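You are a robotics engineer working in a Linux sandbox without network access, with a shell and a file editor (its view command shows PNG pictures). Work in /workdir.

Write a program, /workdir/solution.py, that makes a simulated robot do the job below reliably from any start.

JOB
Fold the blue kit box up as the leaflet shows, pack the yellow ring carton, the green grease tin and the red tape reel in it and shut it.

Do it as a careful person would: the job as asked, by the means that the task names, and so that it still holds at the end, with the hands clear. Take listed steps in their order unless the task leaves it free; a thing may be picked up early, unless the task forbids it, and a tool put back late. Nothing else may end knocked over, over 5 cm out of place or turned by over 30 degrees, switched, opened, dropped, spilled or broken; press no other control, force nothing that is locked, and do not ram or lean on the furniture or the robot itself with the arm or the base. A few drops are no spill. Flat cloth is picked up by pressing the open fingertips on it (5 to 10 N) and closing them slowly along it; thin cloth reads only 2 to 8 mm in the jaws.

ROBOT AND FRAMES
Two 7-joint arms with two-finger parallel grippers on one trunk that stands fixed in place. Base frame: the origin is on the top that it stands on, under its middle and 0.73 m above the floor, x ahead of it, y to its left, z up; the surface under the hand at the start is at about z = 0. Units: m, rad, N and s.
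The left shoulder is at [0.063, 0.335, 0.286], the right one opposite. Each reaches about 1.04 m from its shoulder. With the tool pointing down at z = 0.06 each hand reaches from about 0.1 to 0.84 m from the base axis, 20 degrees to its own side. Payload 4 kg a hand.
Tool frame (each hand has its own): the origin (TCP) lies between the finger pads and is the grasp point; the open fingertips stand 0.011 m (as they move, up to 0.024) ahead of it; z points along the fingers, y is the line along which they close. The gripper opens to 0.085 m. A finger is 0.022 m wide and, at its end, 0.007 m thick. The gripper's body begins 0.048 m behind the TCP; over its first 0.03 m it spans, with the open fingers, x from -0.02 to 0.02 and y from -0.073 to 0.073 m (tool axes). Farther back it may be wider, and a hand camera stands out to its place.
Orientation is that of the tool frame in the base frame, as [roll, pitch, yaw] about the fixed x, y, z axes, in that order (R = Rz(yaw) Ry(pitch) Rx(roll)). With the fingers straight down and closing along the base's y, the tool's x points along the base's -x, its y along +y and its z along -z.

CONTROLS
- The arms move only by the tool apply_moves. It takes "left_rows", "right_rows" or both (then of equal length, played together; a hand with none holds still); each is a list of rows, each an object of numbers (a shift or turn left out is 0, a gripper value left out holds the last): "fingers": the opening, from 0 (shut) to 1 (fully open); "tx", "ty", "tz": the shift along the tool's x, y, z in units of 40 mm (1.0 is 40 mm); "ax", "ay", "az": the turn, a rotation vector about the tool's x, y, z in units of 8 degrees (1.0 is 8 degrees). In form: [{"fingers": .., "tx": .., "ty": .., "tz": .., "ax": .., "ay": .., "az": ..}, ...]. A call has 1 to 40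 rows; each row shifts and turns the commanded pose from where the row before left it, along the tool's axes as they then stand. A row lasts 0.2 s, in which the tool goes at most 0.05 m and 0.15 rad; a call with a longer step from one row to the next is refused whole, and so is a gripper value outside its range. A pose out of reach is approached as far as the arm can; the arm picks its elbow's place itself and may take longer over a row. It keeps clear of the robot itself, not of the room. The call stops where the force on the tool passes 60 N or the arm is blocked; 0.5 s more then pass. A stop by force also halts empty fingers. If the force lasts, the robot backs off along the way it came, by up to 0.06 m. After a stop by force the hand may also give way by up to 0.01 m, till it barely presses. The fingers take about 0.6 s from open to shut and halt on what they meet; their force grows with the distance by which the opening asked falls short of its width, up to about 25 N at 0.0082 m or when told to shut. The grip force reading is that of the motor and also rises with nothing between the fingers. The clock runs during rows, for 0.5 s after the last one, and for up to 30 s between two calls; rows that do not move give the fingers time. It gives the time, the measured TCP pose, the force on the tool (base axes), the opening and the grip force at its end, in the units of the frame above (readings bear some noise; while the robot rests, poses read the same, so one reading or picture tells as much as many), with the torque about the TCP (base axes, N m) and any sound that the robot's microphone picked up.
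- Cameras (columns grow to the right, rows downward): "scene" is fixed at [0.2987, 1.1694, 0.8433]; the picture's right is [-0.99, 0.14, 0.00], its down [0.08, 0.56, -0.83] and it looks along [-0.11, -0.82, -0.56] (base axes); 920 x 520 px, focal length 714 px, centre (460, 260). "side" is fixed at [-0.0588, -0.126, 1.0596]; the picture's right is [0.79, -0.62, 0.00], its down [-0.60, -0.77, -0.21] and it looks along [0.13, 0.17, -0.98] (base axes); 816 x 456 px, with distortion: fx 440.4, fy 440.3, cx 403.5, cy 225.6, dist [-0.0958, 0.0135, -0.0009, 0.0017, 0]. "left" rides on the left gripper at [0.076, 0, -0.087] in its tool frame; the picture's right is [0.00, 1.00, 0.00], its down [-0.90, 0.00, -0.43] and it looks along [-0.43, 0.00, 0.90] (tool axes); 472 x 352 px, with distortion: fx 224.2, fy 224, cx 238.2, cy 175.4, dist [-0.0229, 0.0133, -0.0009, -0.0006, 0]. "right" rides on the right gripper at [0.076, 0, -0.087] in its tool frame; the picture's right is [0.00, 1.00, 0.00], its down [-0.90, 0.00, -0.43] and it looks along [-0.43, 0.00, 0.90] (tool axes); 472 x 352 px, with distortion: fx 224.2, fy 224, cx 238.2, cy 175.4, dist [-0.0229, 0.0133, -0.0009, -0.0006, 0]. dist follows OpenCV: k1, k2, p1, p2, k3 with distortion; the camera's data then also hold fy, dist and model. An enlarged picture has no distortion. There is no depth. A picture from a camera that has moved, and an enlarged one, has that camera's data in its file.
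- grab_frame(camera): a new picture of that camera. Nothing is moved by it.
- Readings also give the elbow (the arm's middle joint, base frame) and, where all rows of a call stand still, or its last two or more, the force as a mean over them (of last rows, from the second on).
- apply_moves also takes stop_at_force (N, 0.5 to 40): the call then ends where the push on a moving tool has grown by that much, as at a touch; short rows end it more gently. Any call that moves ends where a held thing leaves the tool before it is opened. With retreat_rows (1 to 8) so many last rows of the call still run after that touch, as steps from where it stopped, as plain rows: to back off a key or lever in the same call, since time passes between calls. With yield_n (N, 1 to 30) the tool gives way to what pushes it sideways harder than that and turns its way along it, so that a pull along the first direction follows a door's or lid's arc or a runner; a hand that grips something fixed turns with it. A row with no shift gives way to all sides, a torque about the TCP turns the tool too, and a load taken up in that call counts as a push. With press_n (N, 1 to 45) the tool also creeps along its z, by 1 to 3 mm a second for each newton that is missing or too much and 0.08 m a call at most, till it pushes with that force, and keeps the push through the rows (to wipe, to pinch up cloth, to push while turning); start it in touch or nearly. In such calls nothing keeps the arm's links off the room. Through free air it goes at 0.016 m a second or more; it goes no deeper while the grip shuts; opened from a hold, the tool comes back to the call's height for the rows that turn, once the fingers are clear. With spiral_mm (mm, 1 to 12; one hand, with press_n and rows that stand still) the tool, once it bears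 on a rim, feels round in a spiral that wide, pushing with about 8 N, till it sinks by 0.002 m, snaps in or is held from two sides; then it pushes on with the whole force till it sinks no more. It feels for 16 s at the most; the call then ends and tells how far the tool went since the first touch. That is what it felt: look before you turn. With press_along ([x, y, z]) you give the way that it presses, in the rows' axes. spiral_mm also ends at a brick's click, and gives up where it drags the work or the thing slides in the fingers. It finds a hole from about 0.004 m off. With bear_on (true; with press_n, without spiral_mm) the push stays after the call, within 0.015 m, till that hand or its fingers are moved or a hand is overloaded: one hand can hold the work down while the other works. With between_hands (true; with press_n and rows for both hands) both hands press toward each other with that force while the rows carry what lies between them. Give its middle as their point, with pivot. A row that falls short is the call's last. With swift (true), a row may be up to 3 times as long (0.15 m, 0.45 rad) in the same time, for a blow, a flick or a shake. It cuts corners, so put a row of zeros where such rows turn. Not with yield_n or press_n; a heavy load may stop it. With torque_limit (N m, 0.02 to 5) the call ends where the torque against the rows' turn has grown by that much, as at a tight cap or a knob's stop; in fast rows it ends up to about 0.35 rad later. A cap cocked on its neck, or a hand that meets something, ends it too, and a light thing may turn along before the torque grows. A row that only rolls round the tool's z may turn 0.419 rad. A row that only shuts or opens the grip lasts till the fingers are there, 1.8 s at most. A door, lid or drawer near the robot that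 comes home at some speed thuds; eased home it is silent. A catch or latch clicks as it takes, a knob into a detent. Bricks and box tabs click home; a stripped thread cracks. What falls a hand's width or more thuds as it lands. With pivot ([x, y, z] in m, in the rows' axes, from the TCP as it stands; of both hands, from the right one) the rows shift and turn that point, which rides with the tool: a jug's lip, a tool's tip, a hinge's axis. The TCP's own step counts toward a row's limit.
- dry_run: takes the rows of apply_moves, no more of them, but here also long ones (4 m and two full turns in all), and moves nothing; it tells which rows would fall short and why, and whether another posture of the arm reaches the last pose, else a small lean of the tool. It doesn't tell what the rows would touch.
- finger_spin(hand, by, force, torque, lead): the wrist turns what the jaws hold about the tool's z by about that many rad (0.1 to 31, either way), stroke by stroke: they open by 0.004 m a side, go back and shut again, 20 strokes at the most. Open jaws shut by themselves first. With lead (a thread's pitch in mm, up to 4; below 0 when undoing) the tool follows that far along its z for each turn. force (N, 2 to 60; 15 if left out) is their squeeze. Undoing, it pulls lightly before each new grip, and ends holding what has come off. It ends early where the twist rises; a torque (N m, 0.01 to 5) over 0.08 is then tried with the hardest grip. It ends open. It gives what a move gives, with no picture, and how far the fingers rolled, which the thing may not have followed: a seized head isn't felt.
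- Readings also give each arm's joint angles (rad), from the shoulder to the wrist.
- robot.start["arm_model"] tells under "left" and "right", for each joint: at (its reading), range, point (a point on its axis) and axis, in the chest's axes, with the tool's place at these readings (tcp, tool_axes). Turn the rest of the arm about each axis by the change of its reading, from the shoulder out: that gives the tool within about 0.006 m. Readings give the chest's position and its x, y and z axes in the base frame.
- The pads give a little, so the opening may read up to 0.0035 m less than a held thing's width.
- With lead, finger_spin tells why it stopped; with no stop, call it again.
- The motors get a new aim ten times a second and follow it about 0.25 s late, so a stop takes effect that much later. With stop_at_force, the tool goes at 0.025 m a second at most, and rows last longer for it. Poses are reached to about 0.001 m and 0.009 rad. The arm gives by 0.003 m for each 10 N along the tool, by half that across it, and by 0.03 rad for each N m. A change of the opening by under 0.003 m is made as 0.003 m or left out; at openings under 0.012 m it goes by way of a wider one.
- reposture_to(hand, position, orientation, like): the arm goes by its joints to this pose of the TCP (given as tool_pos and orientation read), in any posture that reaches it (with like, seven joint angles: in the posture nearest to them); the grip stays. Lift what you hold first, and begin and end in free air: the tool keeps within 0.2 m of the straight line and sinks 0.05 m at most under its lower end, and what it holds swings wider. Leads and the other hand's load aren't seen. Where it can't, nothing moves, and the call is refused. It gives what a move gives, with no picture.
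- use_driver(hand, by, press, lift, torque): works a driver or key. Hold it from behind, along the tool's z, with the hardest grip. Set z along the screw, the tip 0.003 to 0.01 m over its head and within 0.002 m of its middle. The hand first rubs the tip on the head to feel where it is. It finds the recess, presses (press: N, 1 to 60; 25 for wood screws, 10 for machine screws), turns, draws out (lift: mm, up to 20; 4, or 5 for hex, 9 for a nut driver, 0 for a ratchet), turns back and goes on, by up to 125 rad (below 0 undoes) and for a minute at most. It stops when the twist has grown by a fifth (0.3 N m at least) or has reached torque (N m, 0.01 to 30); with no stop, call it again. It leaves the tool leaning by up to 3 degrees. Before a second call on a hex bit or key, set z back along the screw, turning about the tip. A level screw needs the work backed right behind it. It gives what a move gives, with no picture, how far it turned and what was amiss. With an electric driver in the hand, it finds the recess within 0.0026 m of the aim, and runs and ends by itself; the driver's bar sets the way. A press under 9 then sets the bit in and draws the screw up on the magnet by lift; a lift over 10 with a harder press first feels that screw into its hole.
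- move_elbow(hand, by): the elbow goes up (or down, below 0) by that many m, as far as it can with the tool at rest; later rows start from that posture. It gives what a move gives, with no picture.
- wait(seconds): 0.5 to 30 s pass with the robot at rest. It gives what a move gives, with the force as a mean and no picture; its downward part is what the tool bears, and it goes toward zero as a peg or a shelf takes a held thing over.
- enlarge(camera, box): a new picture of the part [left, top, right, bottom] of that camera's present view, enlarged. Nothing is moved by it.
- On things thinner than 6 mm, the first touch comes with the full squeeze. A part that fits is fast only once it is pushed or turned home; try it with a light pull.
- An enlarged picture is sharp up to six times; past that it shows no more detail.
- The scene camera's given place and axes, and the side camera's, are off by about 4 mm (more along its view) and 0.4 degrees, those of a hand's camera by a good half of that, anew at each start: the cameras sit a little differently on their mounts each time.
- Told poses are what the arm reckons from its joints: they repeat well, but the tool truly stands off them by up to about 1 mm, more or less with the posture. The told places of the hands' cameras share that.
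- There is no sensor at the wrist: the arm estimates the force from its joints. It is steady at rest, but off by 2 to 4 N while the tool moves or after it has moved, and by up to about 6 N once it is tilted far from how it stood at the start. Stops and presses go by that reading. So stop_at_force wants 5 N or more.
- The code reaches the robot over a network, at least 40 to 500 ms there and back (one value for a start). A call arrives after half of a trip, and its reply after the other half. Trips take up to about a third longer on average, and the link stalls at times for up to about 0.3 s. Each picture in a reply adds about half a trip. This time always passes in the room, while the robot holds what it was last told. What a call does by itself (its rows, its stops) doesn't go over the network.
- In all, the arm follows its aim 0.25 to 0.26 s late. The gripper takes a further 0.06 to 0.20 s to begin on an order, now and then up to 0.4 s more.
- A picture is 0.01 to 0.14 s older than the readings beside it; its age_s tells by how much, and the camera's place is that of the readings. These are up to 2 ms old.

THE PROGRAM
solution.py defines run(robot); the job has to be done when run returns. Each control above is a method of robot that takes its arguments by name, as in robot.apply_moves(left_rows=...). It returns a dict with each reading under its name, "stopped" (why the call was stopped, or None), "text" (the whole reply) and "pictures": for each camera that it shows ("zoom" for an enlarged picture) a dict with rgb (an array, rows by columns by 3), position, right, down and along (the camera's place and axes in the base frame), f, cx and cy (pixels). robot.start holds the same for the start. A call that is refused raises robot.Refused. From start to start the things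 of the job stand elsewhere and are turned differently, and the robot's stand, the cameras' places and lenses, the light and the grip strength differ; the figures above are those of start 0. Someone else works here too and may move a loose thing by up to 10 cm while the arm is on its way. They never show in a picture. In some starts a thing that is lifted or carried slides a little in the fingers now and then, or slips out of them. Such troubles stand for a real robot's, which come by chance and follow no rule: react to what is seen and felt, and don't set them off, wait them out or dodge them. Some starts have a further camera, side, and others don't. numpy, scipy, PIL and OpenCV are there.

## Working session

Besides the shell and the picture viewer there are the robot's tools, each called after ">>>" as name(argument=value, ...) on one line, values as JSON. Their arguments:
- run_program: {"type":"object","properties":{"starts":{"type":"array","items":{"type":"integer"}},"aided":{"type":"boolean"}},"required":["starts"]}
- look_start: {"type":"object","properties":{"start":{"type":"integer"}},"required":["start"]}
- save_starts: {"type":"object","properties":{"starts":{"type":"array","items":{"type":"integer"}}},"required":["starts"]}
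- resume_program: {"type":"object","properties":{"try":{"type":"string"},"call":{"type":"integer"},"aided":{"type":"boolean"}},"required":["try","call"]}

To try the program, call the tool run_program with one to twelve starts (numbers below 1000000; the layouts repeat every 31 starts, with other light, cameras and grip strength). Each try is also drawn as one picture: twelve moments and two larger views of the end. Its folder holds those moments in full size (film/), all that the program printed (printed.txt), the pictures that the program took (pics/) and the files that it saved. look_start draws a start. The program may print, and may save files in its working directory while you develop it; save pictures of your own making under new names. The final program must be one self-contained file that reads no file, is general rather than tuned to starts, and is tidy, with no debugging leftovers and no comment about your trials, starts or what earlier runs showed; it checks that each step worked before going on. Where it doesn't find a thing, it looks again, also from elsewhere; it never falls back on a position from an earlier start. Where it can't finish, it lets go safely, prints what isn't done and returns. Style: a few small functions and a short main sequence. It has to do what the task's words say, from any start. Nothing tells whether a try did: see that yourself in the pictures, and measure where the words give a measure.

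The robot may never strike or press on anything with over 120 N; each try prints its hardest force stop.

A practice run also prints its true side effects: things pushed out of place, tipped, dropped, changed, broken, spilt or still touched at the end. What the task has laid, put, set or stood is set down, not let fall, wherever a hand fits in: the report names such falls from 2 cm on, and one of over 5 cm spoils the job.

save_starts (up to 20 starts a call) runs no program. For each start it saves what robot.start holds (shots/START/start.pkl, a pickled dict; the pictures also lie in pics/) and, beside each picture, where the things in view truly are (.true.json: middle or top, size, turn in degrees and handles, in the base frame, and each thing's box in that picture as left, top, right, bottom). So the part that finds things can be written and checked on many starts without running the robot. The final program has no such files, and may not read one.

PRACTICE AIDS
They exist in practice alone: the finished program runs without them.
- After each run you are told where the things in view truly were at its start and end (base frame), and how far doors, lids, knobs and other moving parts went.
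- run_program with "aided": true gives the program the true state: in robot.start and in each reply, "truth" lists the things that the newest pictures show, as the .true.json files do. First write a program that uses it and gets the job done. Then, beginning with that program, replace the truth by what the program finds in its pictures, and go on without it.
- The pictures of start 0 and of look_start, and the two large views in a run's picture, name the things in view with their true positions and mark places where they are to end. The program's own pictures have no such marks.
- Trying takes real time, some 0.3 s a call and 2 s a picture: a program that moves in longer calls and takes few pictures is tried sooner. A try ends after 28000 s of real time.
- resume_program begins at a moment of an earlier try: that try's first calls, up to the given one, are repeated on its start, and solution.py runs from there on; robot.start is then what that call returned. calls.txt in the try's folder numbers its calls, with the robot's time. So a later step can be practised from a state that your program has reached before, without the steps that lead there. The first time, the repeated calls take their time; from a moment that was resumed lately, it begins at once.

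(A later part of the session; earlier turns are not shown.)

View /workdir/v/scene_0.png

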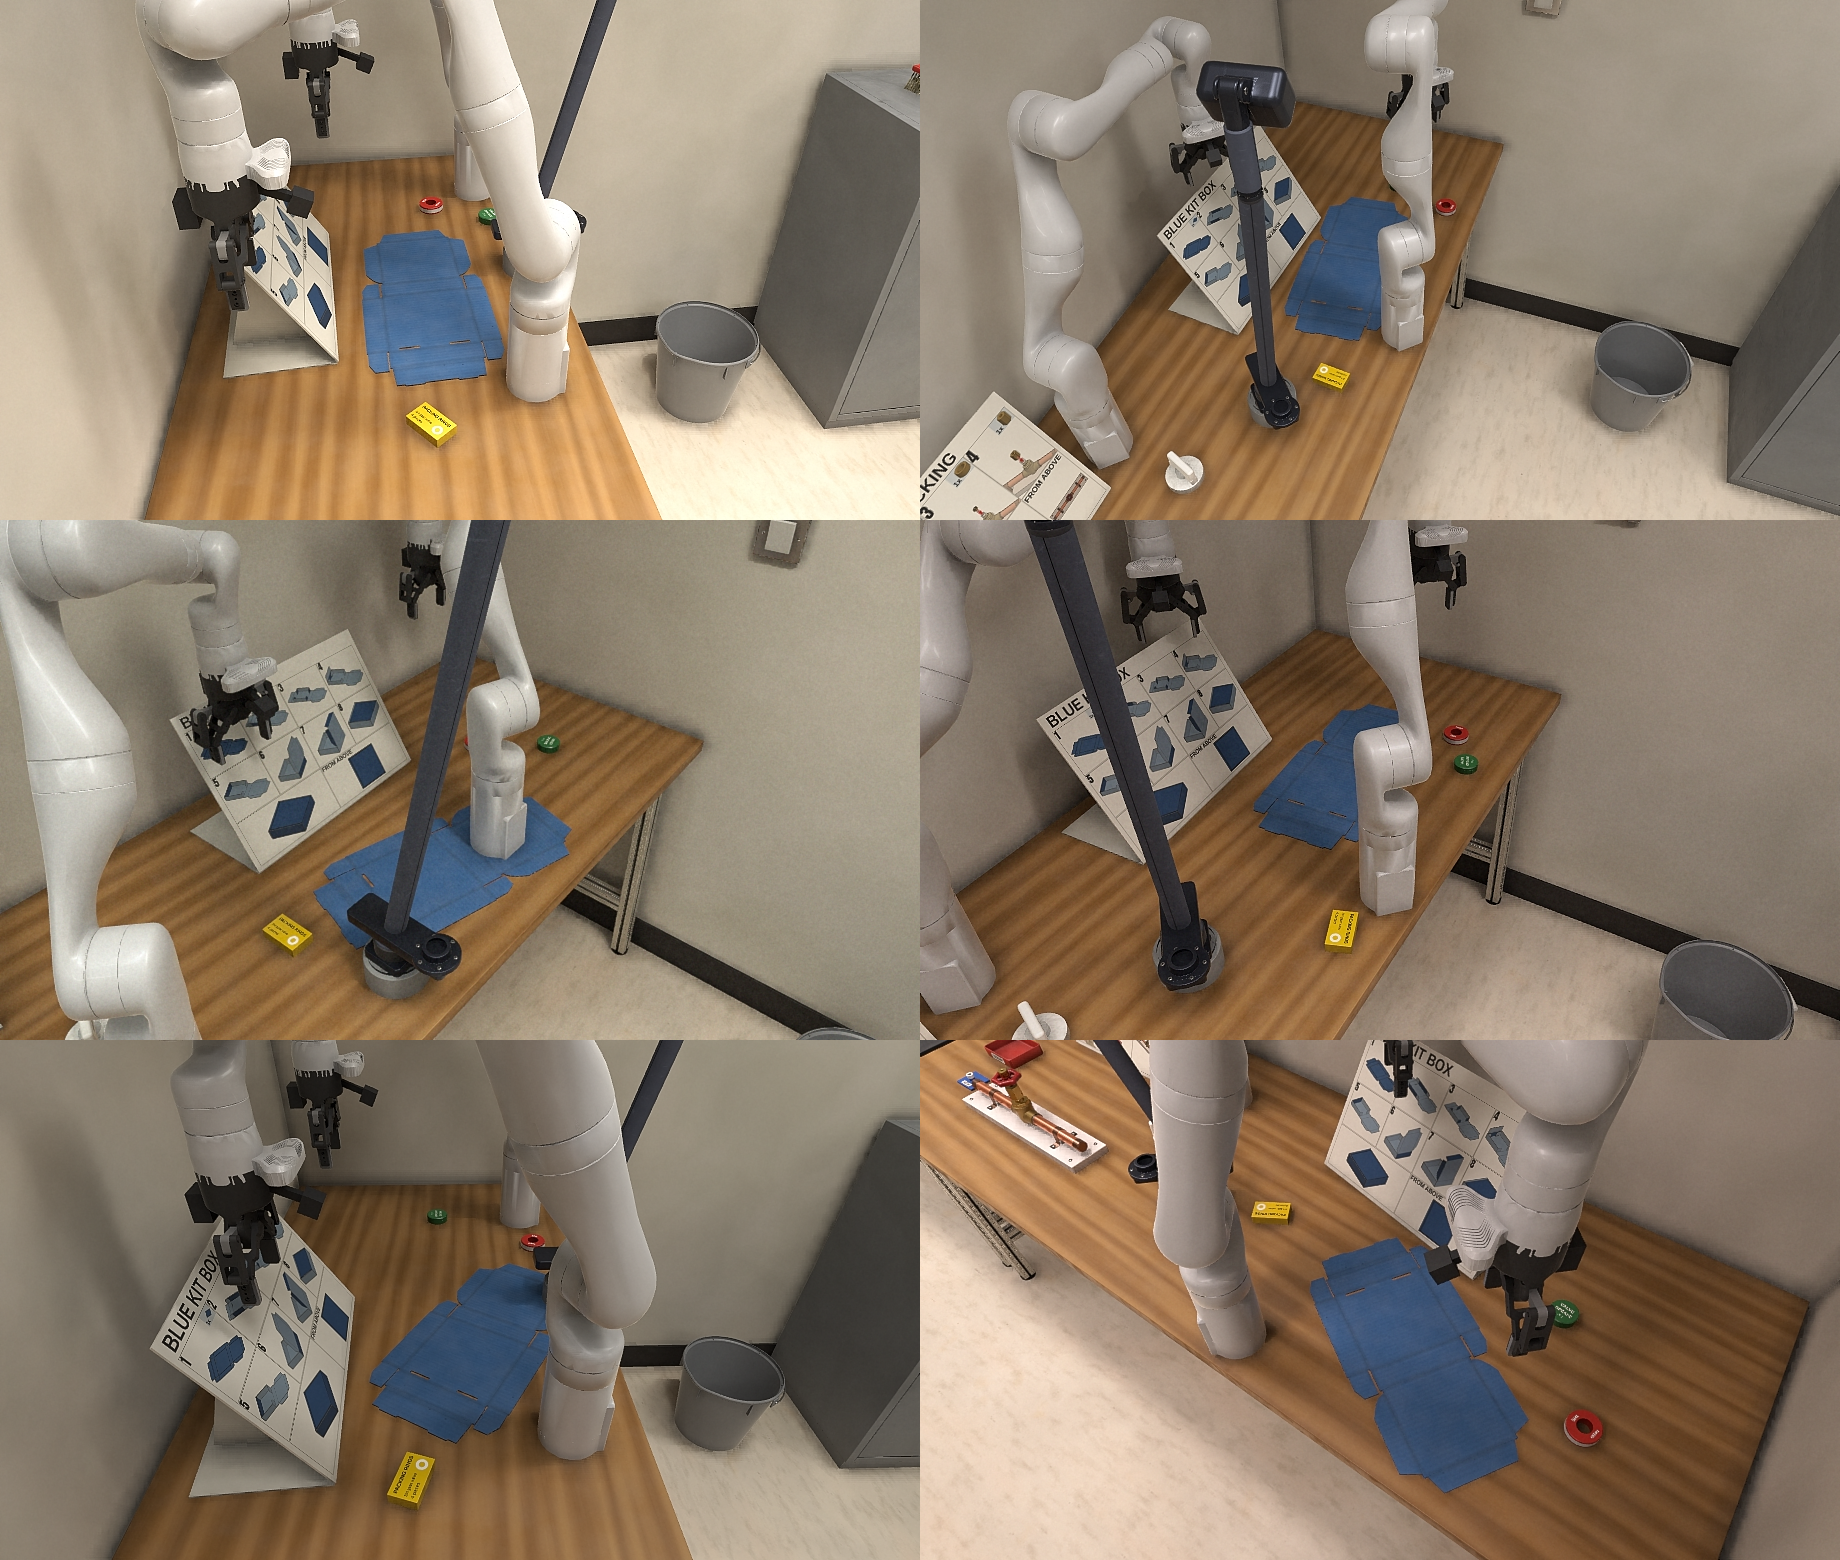

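View /workdir/v/scene_6.png

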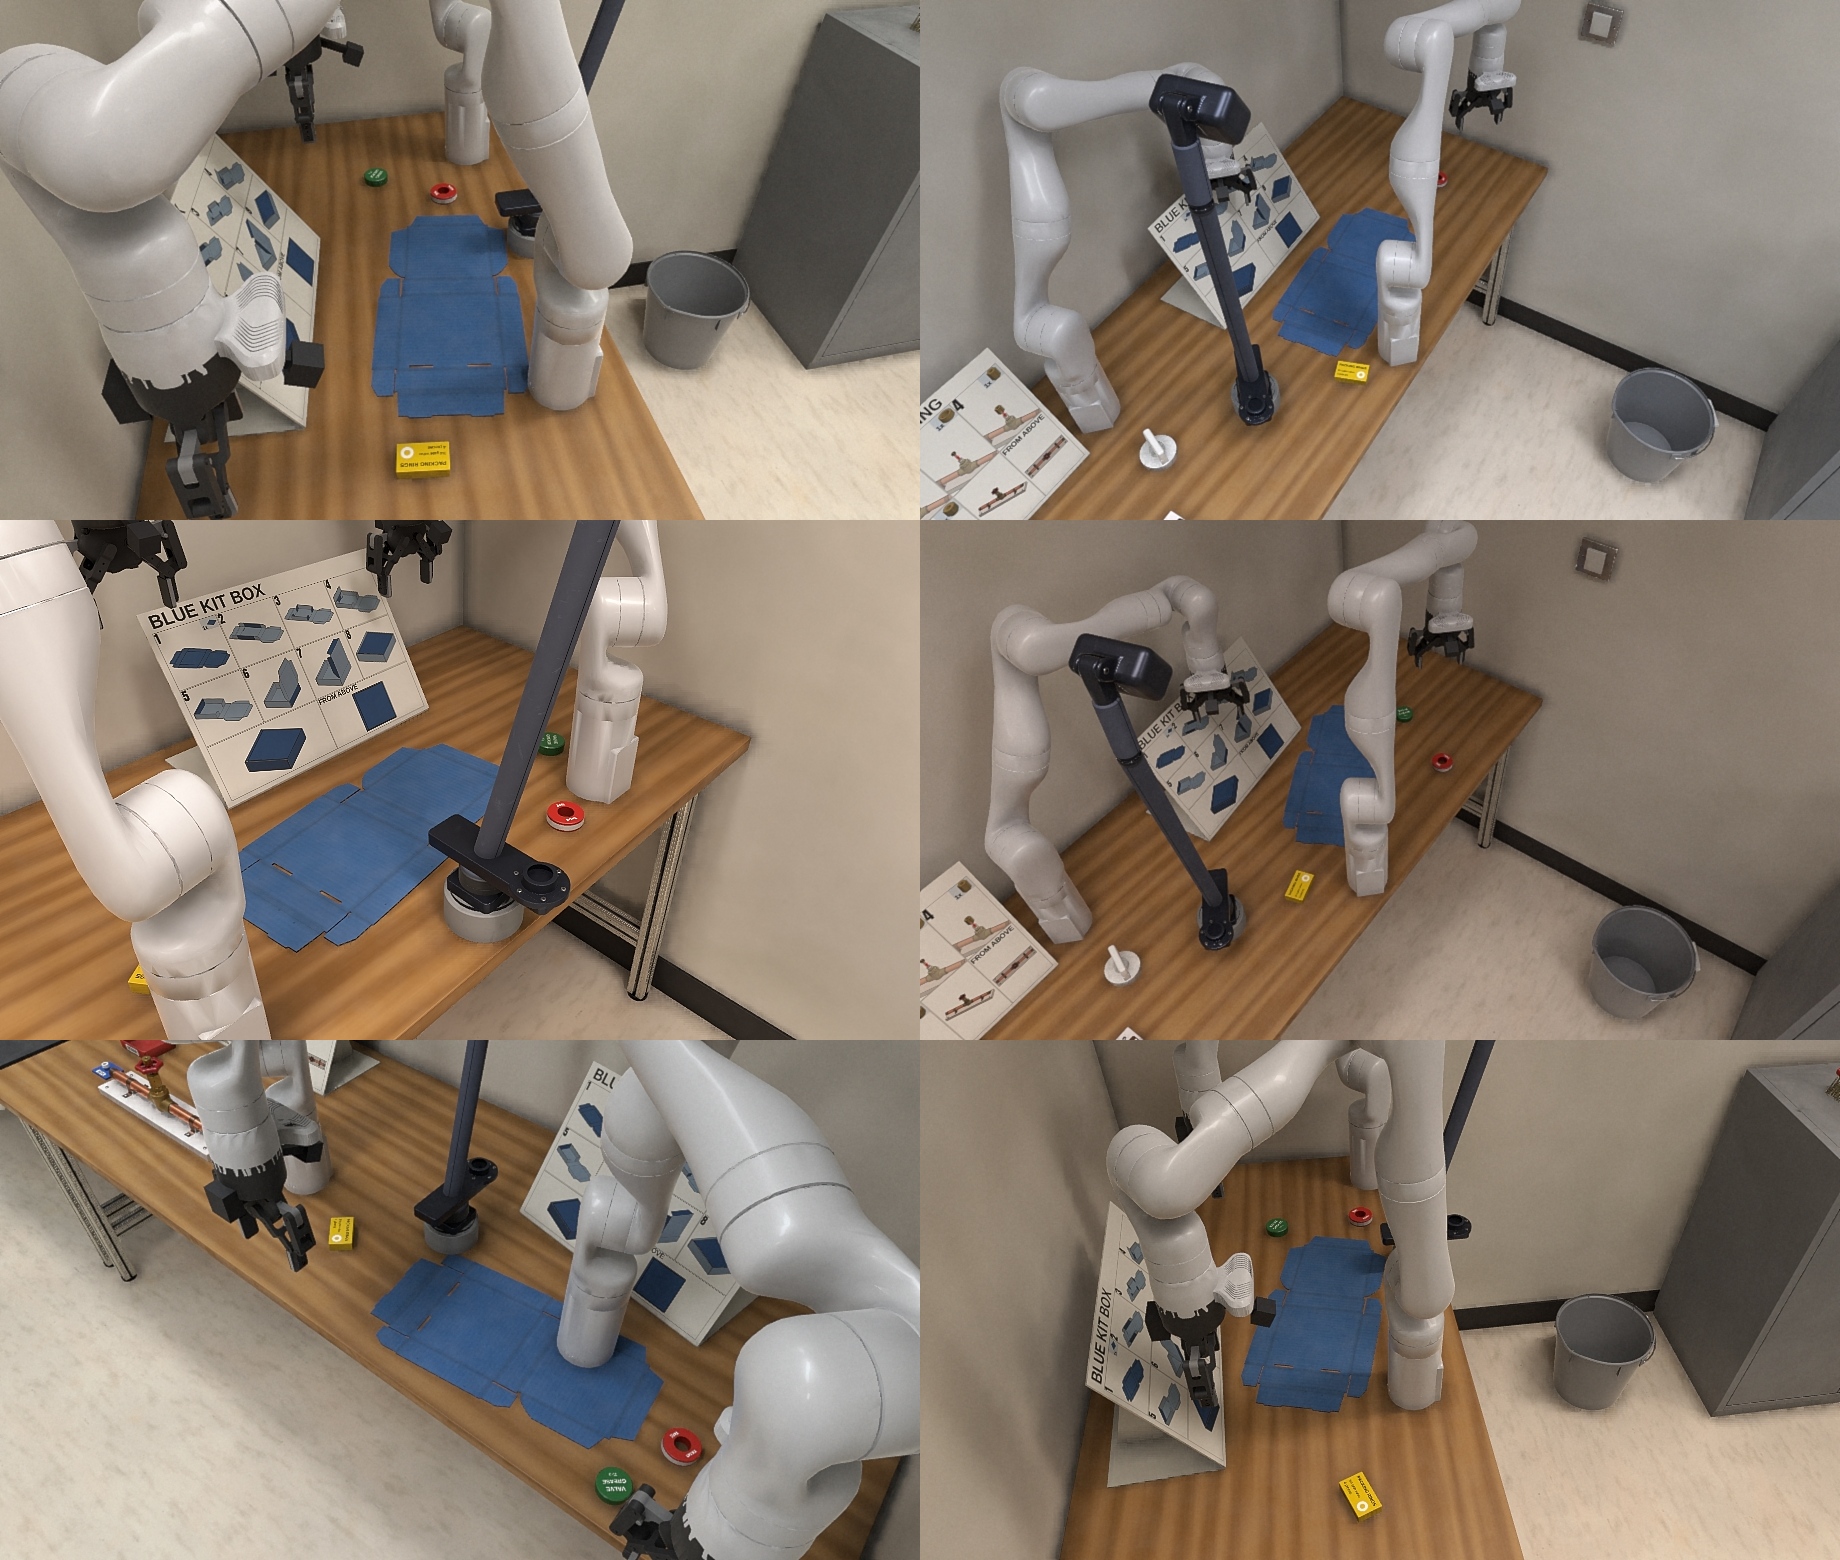

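```bash
cd /workdir; cat > solution.py <<'EOF'
import numpy as np
from PIL import Image
def run(robot):
    print(robot.start['truth'])
    print([a for a in dir(robot) if not a.startswith('_')])
    for i,b in enumerate([[130,50,450,300],[140,90,290,190],[260,60,410,160],[160,150,310,250],[280,100,430,200],[230,210,540,440]]):
        r=robot.enlarge(camera='scene',box=b)
        print(r['text'])
        print({k:(v if k!='rgb' else v.shape) for k,v in r['pictures']['zoom'].items()})
EOF
```

```text
(no output)
```

>>> run_program(starts=[8], aided=true)

```text
start 8: the program ran to its end; ended at 3 s after 6 calls; force stops 0; side effects: none; picture: runs/003_start8/film.png
truly, at the start (base frame, m): blue kit box middle [0.214, 0.049, 0.002], turned -172.0 degrees; yellow ring carton middle [0.186, 0.325, 0.009], turned 36.0 degrees; blue kit box inside top [0.214, 0.047, 0.003], turned -172.0 degrees; green grease tin middle [0.176, -0.363, 0.009], turned 133.0 degrees; red tape reel middle [0.038, -0.222, 0.009], turned 64.0 degrees; leaflet middle [0.511, -0.101, 0.133], turned -90.0 degrees; blue kit box left lid wing middle [0.332, -0.137, 0.002], turned to 0.0 degrees (shut 90.0, open 0.0); blue kit box lid flap middle [0.253, -0.237, 0.002], turned to 0.0 degrees (shut 90.0, open 0.0); blue kit box lid middle [0.241, -0.147, 0.002], turned to 0.0 degrees (shut 90.0, open 0.0); blue kit box left front ear middle [0.3, 0.164, 0.002], turned to 0.0 degrees (shut 90.0, open 0.0); blue kit box left side middle [0.314, 0.063, 0.002], turned to 0.0 degrees (shut 90.0, open 0.0); blue kit box left back ear middle [0.327, -0.037, 0.002], turned to 0.0 degrees (shut 90.0, open 0.0); blue kit box front wall middle [0.2, 0.149, 0.002], turned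 to -0.0 degrees (shut 90.0, open 0.0); blue kit box wall top middle [0.197, 0.172, 0.002], turned to 0.0 degrees (shut 90.0, open 0.0); blue kit box inner wall middle [0.194, 0.194, 0.002], turned to 0.0 degrees (shut 90.0, open 0.0); blue kit box right lid wing middle [0.15, -0.162, 0.002], turned to 0.0 degrees (shut 90.0, open 0.0)
truly, at the end (base frame, m): blue kit box middle [0.214, 0.049, 0.002], turned -172.0 degrees; yellow ring carton middle [0.186, 0.325, 0.009], turned 36.0 degrees; blue kit box inside top [0.214, 0.047, 0.003], turned -172.0 degrees; green grease tin middle [0.176, -0.363, 0.009], turned 133.0 degrees; red tape reel middle [0.038, -0.222, 0.009], turned 64.0 degrees; leaflet middle [0.511, -0.101, 0.133], turned -90.0 degrees; blue kit box left lid wing middle [0.332, -0.137, 0.002], turned to 0.0 degrees (shut 90.0, open 0.0); blue kit box lid flap middle [0.253, -0.237, 0.002], turned to 0.0 degrees (shut 90.0, open 0.0); blue kit box lid middle [0.241, -0.147, 0.002], turned to 0.0 degrees (shut 90.0, open 0.0); blue kit box left front ear middle [0.3, 0.164, 0.002], turned to 0.0 degrees (shut 90.0, open 0.0); blue kit box left side middle [0.314, 0.063, 0.002], turned to 0.0 degrees (shut 90.0, open 0.0); blue kit box left back ear middle [0.327, -0.037, 0.002], turned to 0.0 degrees (shut 90.0, open 0.0); blue kit box front wall middle [0.2, 0.149, 0.002], turned to -0.0 degrees (shut 90.0, open 0.0); blue kit box wall top middle [0.197, 0.172, 0.002], turned to 0.0 degrees (shut 90.0, open 0.0); blue kit box inner wall middle [0.194, 0.194, 0.002], turned to 0.0 degrees (shut 90.0, open 0.0); blue kit box right lid wing middle [0.15, -0.162, 0.002], turned to 0.0 degrees (shut 90.0, open 0.0)
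truly, parts that move: blue kit box left lid wing turns from 90 (shut) to 0 (open) degrees: 0 at the start, 0 to 0 on the way, 0 at the end; blue kit box lid flap turns from 90 (shut) to 0 (open) degrees: 0 at the start, 0 to 0 on the way, 0 at the end; blue kit box lid turns from 90 (shut) to 0 (open) degrees: 0 at the start, 0 to 0 on the way, 0 at the end; blue kit box left front ear turns from 90 (shut) to 0 (open) degrees: 0 at the start, 0 to 0 on the way, 0 at the end; blue kit box left side turns from 90 (shut) to 0 (open) degrees: 0 at the start, 0 to 0 on the way, 0 at the end; blue kit box left back ear turns from 90 (shut) to 0 (open) degrees: 0 at the start, 0 to 0 on the way, 0 at the end; blue kit box front wall turns from 90 (shut) to 0 (open) degrees: -0 at the start, -0 to -0 on the way, -0 at the end; blue kit box wall top turns from 90 (shut) to 0 (open) degrees: 0 at the start, 0 to 0 on the way, 0 at the end
.0]}, {'name': 'blue kit box wall top', 'centre': [0.197, 0.172, 0.002], 'moves': 'turns', 'axis': [0.99, 0.14, 0.0], 'pivot': [0.197, 0.168, 0.002], 'now': 0.0, 'shut_open': [90.0, 0.0]}, {'name': 'blue kit box inner wall', 'centre': [0.194, 0.194, 0.002], 'handles': [[0.192, 0.205, 0.002]], 'moves': 'turns', 'axis': [0.99, 0.14, 0.0], 'pivot': [0.196, 0.175, 0.002], 'now': 0.0, 'shut_open': [90.0, 0.0]}, {'name': 'blue kit box right lid wing', 'centre': [0.15, -0.162, 0.002], 'handles': [[0.143, -0.171, 0.002]], 'moves': 'turns', 'axis': [-0.14, 0.99, 0.0], 'pivot': [0.164, -0.157, 0.002], 'now': 0.0, 'shut_open': [90.0, 0.0]}]
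['Refused', 'start']
2.08 times; it has an f, cx and cy of its own
{'position': array([-0.4206,  0.4913,  0.6641]), 'right': array([-0.7231, -0.6907,  0.    ]), 'down': array([-0.3946,  0.4131, -0.8208]), 'along': array([ 0.5669, -0.5935, -0.5713]), 'f': 1485.8, 'cx': 813.6, 'cy': 436.8, 'age_s': 0.044, 'rgb': (520, 920, 3)}
5.20 times; it has an f, cx and cy of its own
{'position': array([-0.4206,  0.4913,  0.6641]), 'right': array([-0.7231, -0.6907,  0.    ]), 'down': array([-0.3946,  0.4131, -0.8208]), 'along': array([ 0.5669, -0.5935, -0.5713]), 'f': 3714.6, 'cx': 1734.0, 'cy': 884.0, 'age_s': 0.021, 'rgb': (520, 920, 3)}
5.20 times; it has an f, cx and cy of its own
{'position': array([-0.4206,  0.4913,  0.6641]), 'right': array([-0.7231, -0.6907,  0.    ]), 'down': array([-0.3946,  0.4131, -0.8208]), 'along': array([ 0.5669, -0.5935, -0.5713]), 'f': 3714.6, 'cx': 1110.0, 'cy': 1040.0, 'age_s': 0.034, 'rgb': (520, 920, 3)}
5.20 times; it has an f, cx and cy of its own
{'position': array([-0.4206,  0.4913,  0.6641]), 'right': array([-0.7231, -0.6907,  0.    ]), 'down': array([-0.3946,  0.4131, -0.8208]), 'along': array([ 0.5669, -0.5935, -0.5713]), 'f': 3714.6, 'cx': 1630.0, 'cy': 572.0, 'age_s': 0.027, 'rgb': (520, 920, 3)}
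5.20 times; it has an f, cx and cy of its own
{'position': array([-0.4206,  0.4913,  0.6641]), 'right': array([-0.7231, -0.6907,  0.    ]), 'down': array([-0.3946,  0.4131, -0.8208]), 'along': array([ 0.5669, -0.5935, -0.5713]), 'f': 3714.6, 'cx': 1006.0, 'cy': 832.0, 'age_s': 0.044, 'rgb': (520, 920, 3)}
2.26 times; it has an f, cx and cy of its own
{'position': array([-0.4206,  0.4913,  0.6641]), 'right': array([-0.7231, -0.6907,  0.    ]), 'down': array([-0.3946,  0.4131, -0.8208]), 'along': array([ 0.5669, -0.5935, -0.5713]), 'f': 1615.0, 'cx': 629.6, 'cy': 113.0, 'age_s': 0.034, 'rgb': (520, 920, 3)}
```

```bash
cd /workdir; ls runs/003_start8 runs/003_start8/pics; cat runs/003_start8/calls.txt
```

```text
runs/003_start8:
calls.txt
film
film.png
pics
printed.txt
solution.py

runs/003_start8/pics:
000_left.json
000_left.png
000_right.json
000_right.png
000_scene.json
000_scene.png
000_side.json
000_side.png
001_zoom.json
001_zoom.png
002_zoom.json
002_zoom.png
003_zoom.json
003_zoom.png
004_zoom.json
004_zoom.png
005_zoom.json
005_zoom.png
006_zoom.json
006_zoom.png
1 0.2 s enlarge
2 0.6 s enlarge
3 1.0 s enlarge
4 1.4 s enlarge
5 1.9 s enlarge
6 2.3 s enlarge
```

View /workdir/runs/003_start8/pics/002_zoom.png

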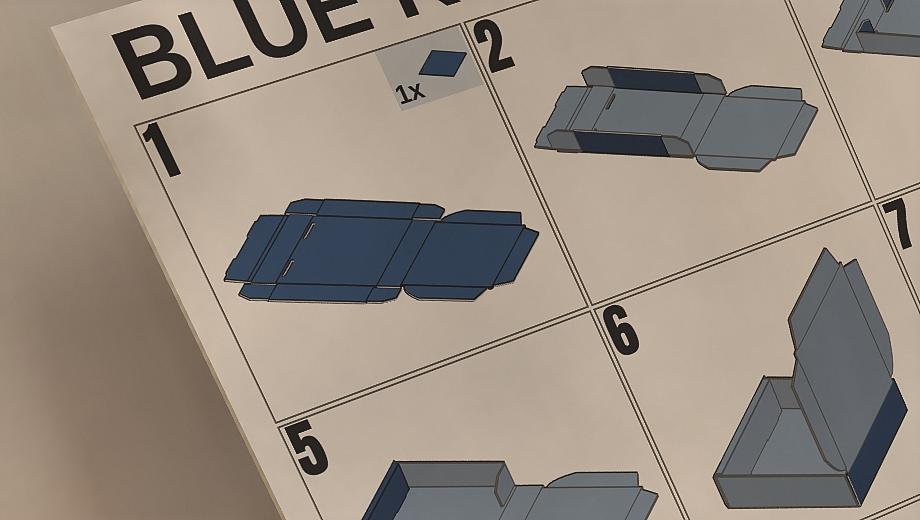

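View /workdir/runs/003_start8/pics/003_zoom.png

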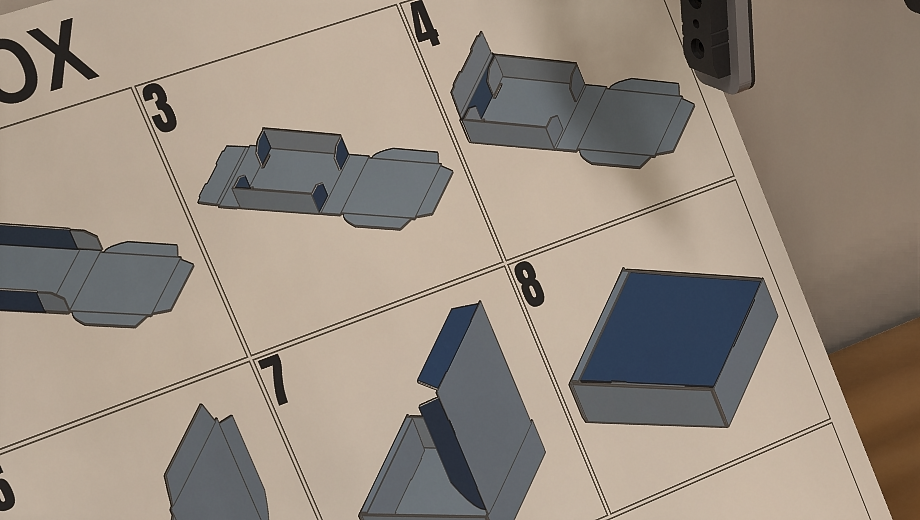

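View /workdir/runs/003_start8/pics/004_zoom.png

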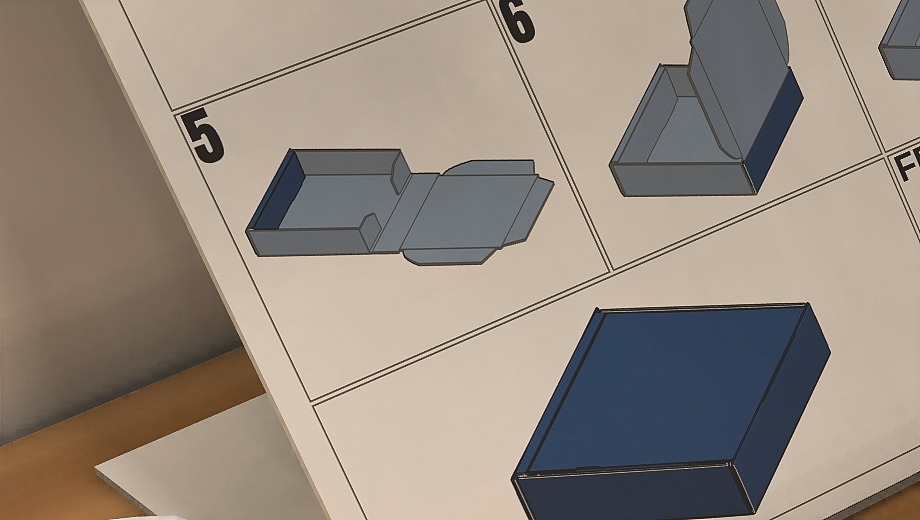

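View /workdir/runs/003_start8/pics/005_zoom.png

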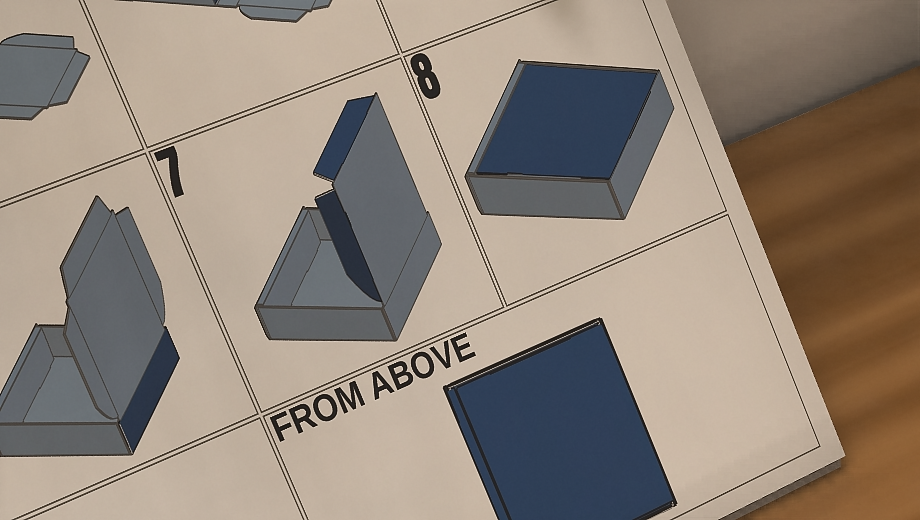

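View /workdir/runs/003_start8/pics/006_zoom.png

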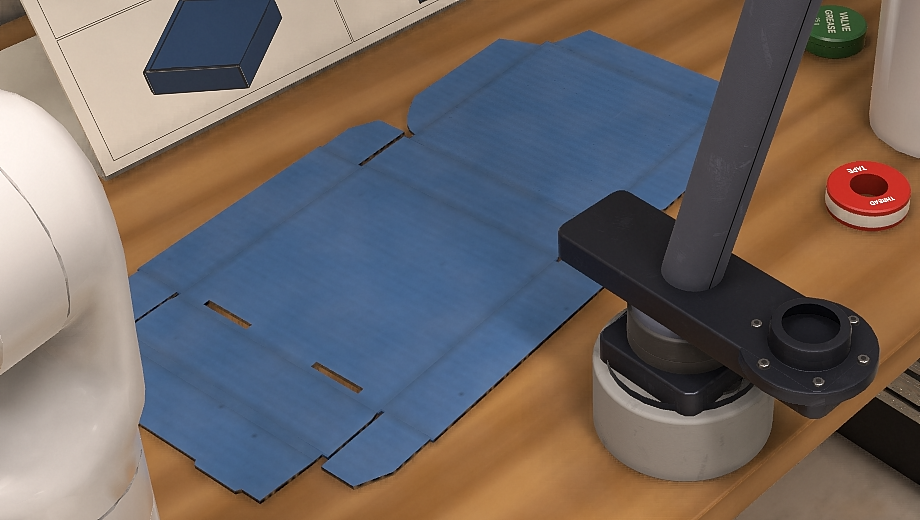

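```bash
cd /workdir; cat > geo.py <<'EOF'
import json,pickle,numpy as np,glob
from collections import defaultdict
acc=defaultdict(lambda:defaultdict(list))
for s in range(31):
    T={}
    for f in glob.glob(f'shots/{s}/pics/*.true.json'):
        for t in json.load(open(f))['things']: T[t['name']]=t
    b=T['blue kit box']; c=np.array(b['centre'][:2])
    # refine yaw from far parts
    yaw=np.radians(b['yaw'])
    for n in ['blue kit box lid flap','blue kit box lid']:
        if n in T:
            d=np.array(T[n]['centre'][:2])-c; yaw=np.arctan2(d[1],d[0])-np.pi/2; break
    R=np.array([[np.cos(yaw),-np.sin(yaw)],[np.sin(yaw),np.cos(yaw)]])
    for n,t in T.items():
        if n.startswith('blue kit box '):
            for k in ['centre','pivot','top']:
                if k in t: acc[n][k].append(R.T@(np.array(t[k][:2])-c))
            if 'handles' in t: acc[n]['h'].append(R.T@(np.array(t['handles'][0][:2])-c))
            if 'axis' in t: acc[n]['axis'].append(R.T@np.array(t['axis'][:2])/1000)
for n,d in sorted(acc.items()):
    print(n[13:].ljust(18),len(d.get('centre',[])),{k:np.round(np.mean(v,0)*1000,1).tolist() for k,v in d.items()})
EOF
python3 geo.py; python3 -c "import matplotlib; print(matplotlib.__version__)"; python3 -c "import mujoco"; python3 -c "import scipy,cv2,numpy;print(scipy.__version__,cv2.__version__,numpy.__version__)"; which gcc g++ cc
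```

```text
back wall          23 {'centre': [-0.2, 101.2], 'pivot': [-0.1, 81.7], 'axis': [1.0, 0.0]}
front wall         17 {'centre': [0.2, -101.3], 'pivot': [0.2, -81.6], 'axis': [-1.0, -0.0]}
inner wall         16 {'centre': [0.3, -146.7], 'pivot': [0.3, -127.5], 'h': [0.2, -157.7], 'axis': [-1.0, -0.0]}
inside             0 {'top': [0.0, 1.7]}
left back ear      26 {'centre': [-100.8, 100.5], 'pivot': [-101.7, 78.2], 'h': [-92.9, 116.6], 'axis': [1.0, 0.0]}
left front ear     28 {'centre': [-100.8, -102.6], 'pivot': [-101.7, -78.3], 'h': [-92.7, -120.7], 'axis': [-1.0, -0.0]}
left lid wing      24 {'centre': [-91.9, 199.7], 'pivot': [-77.0, 197.2], 'h': [-100.1, 208.2], 'axis': [-0.0, 1.0]}
left side          26 {'centre': [-101.1, -0.1], 'pivot': [-81.4, -0.0], 'axis': [-0.0, 1.0]}
lid                20 {'centre': [0.0, 197.2], 'pivot': [0.0, 120.5], 'axis': [1.0, 0.0]}
lid flap           19 {'centre': [0.0, 288.8], 'pivot': [0.1, 273.6], 'h': [-0.1, 296.6], 'axis': [1.0, -0.0]}
right back ear     14 {'centre': [100.7, 100.6], 'pivot': [101.6, 78.3], 'h': [96.7, 116.9], 'axis': [1.0, 0.0]}
right front ear    8 {'centre': [101.1, -102.3], 'pivot': [101.8, -78.1], 'h': [97.0, -120.6], 'axis': [-1.0, -0.0]}
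right lid wing     18 {'centre': [91.6, 200.0], 'pivot': [77.0, 197.4], 'h': [99.8, 208.3], 'axis': [0.0, -1.0]}
right side         11 {'centre': [101.3, 0.2], 'pivot': [81.5, 0.0], 'axis': [0.0, -1.0]}
wall top           17 {'centre': [0.2, -124.2], 'pivot': [0.1, -120.6], 'axis': [-1.0, -0.0]}
1.16.1 4.12.0 2.3.5Traceback (most recent call last):
  File "<string>", line 1, in <module>
    import matplotlib; print(matplotlib.__version__)
    ^^^^^^^^^^^^^^^^^
ModuleNotFoundError: No module named 'matplotlib'
which: no gcc in (/usr/local/sbin:/usr/local/bin:/usr/sbin:/usr/bin:/sbin:/bin)
which: no g++ in (/usr/local/sbin:/usr/local/bin:/usr/sbin:/usr/bin:/sbin:/bin)
which: no cc in (/usr/local/sbin:/usr/local/bin:/usr/sbin:/usr/bin:/sbin:/bin)
```

```bash
cd /workdir; cat > topview.py <<'EOF'
import pickle,numpy as np,cv2,json,glob
from PIL import Image
def project(cam,P):
    d=np.asarray(P,float)-np.asarray(cam['position'])
    z=d@np.asarray(cam['along']); x=d@np.asarray(cam['right'])/z; y=d@np.asarray(cam['down'])/z
    if 'dist' in cam:
        k1,k2,p1,p2,k3=cam['dist']; r2=x*x+y*y; k=1+r2*(k1+r2*(k2+r2*k3))
        x,y=x*k+2*p1*x*y+p2*(r2+2*x*x), y*k+p1*(r2+2*y*y)+2*p2*x*y
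    return cam['f']*x+cam['cx'], cam.get('fy',cam['f'])*y+cam['cy'], z
def top(cam,x0=-0.3,x1=0.8,y0=-0.85,y1=0.85,res=0.003,z=0.0):
    xs=np.arange(x1,x0,-res); ys=np.arange(y1,y0,-res)
    X,Y=np.meshgrid(xs,ys,indexing='ij')
    u,v,d=project(cam,np.stack([X,Y,np.full_like(X,z)],-1))
    u[d<0]=-9
    return cv2.remap(cam['rgb'],u.astype(np.float32),v.astype(np.float32),cv2.INTER_LINEAR)
if __name__=='__main__':
  for g in (0,16):
    ims=[]
    for s in range(g,min(g+16,31)):
        st=pickle.load(open(f'shots/{s}/start.pkl','rb'))
        im=top(st['pictures']['side'],res=0.0035).copy()
        px=lambda x,y:(int((0.85-y)/0.0035),int((0.8-x)/0.0035))
        for p in [(0.06,0.33),(0.06,-0.33),(0,0)]: cv2.circle(im,px(*p),13,(255,0,255),1)
        T={}
        for f in glob.glob(f'shots/{s}/pics/*.true.json'):
            for t in json.load(open(f))['things']: T[t['name']]=t
        if 'leaflet' in T:
            t=T['leaflet']; a=np.radians(t['yaw']); R=np.array([[np.cos(a),-np.sin(a)],[np.sin(a),np.cos(a)]])
            pts=[px(*(np.array(t['centre'][:2])+R@np.array([i*0.21,j*0.0965]))) for i,j in [(1,1),(1,-1),(-1,-1),(-1,1)]]
            cv2.polylines(im,[np.array(pts)],True,(255,0,0),1)
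        cv2.putText(im,str(s),(5,25),0,0.8,(255,255,0),2)
        ims.append(im)
    while len(ims)<16: ims.append(np.zeros_like(ims[0]))
    Image.fromarray(np.vstack([np.hstack(ims[i:i+4]) for i in range(0,16,4)])).save(f'v/top_{g}.png')
EOF
python3 topview.py
```

```text
(no output)
```

```bash
cd /workdir; python3 -c "import mujoco; print(mujoco.__version__)"
```

```text
3.10.0
```

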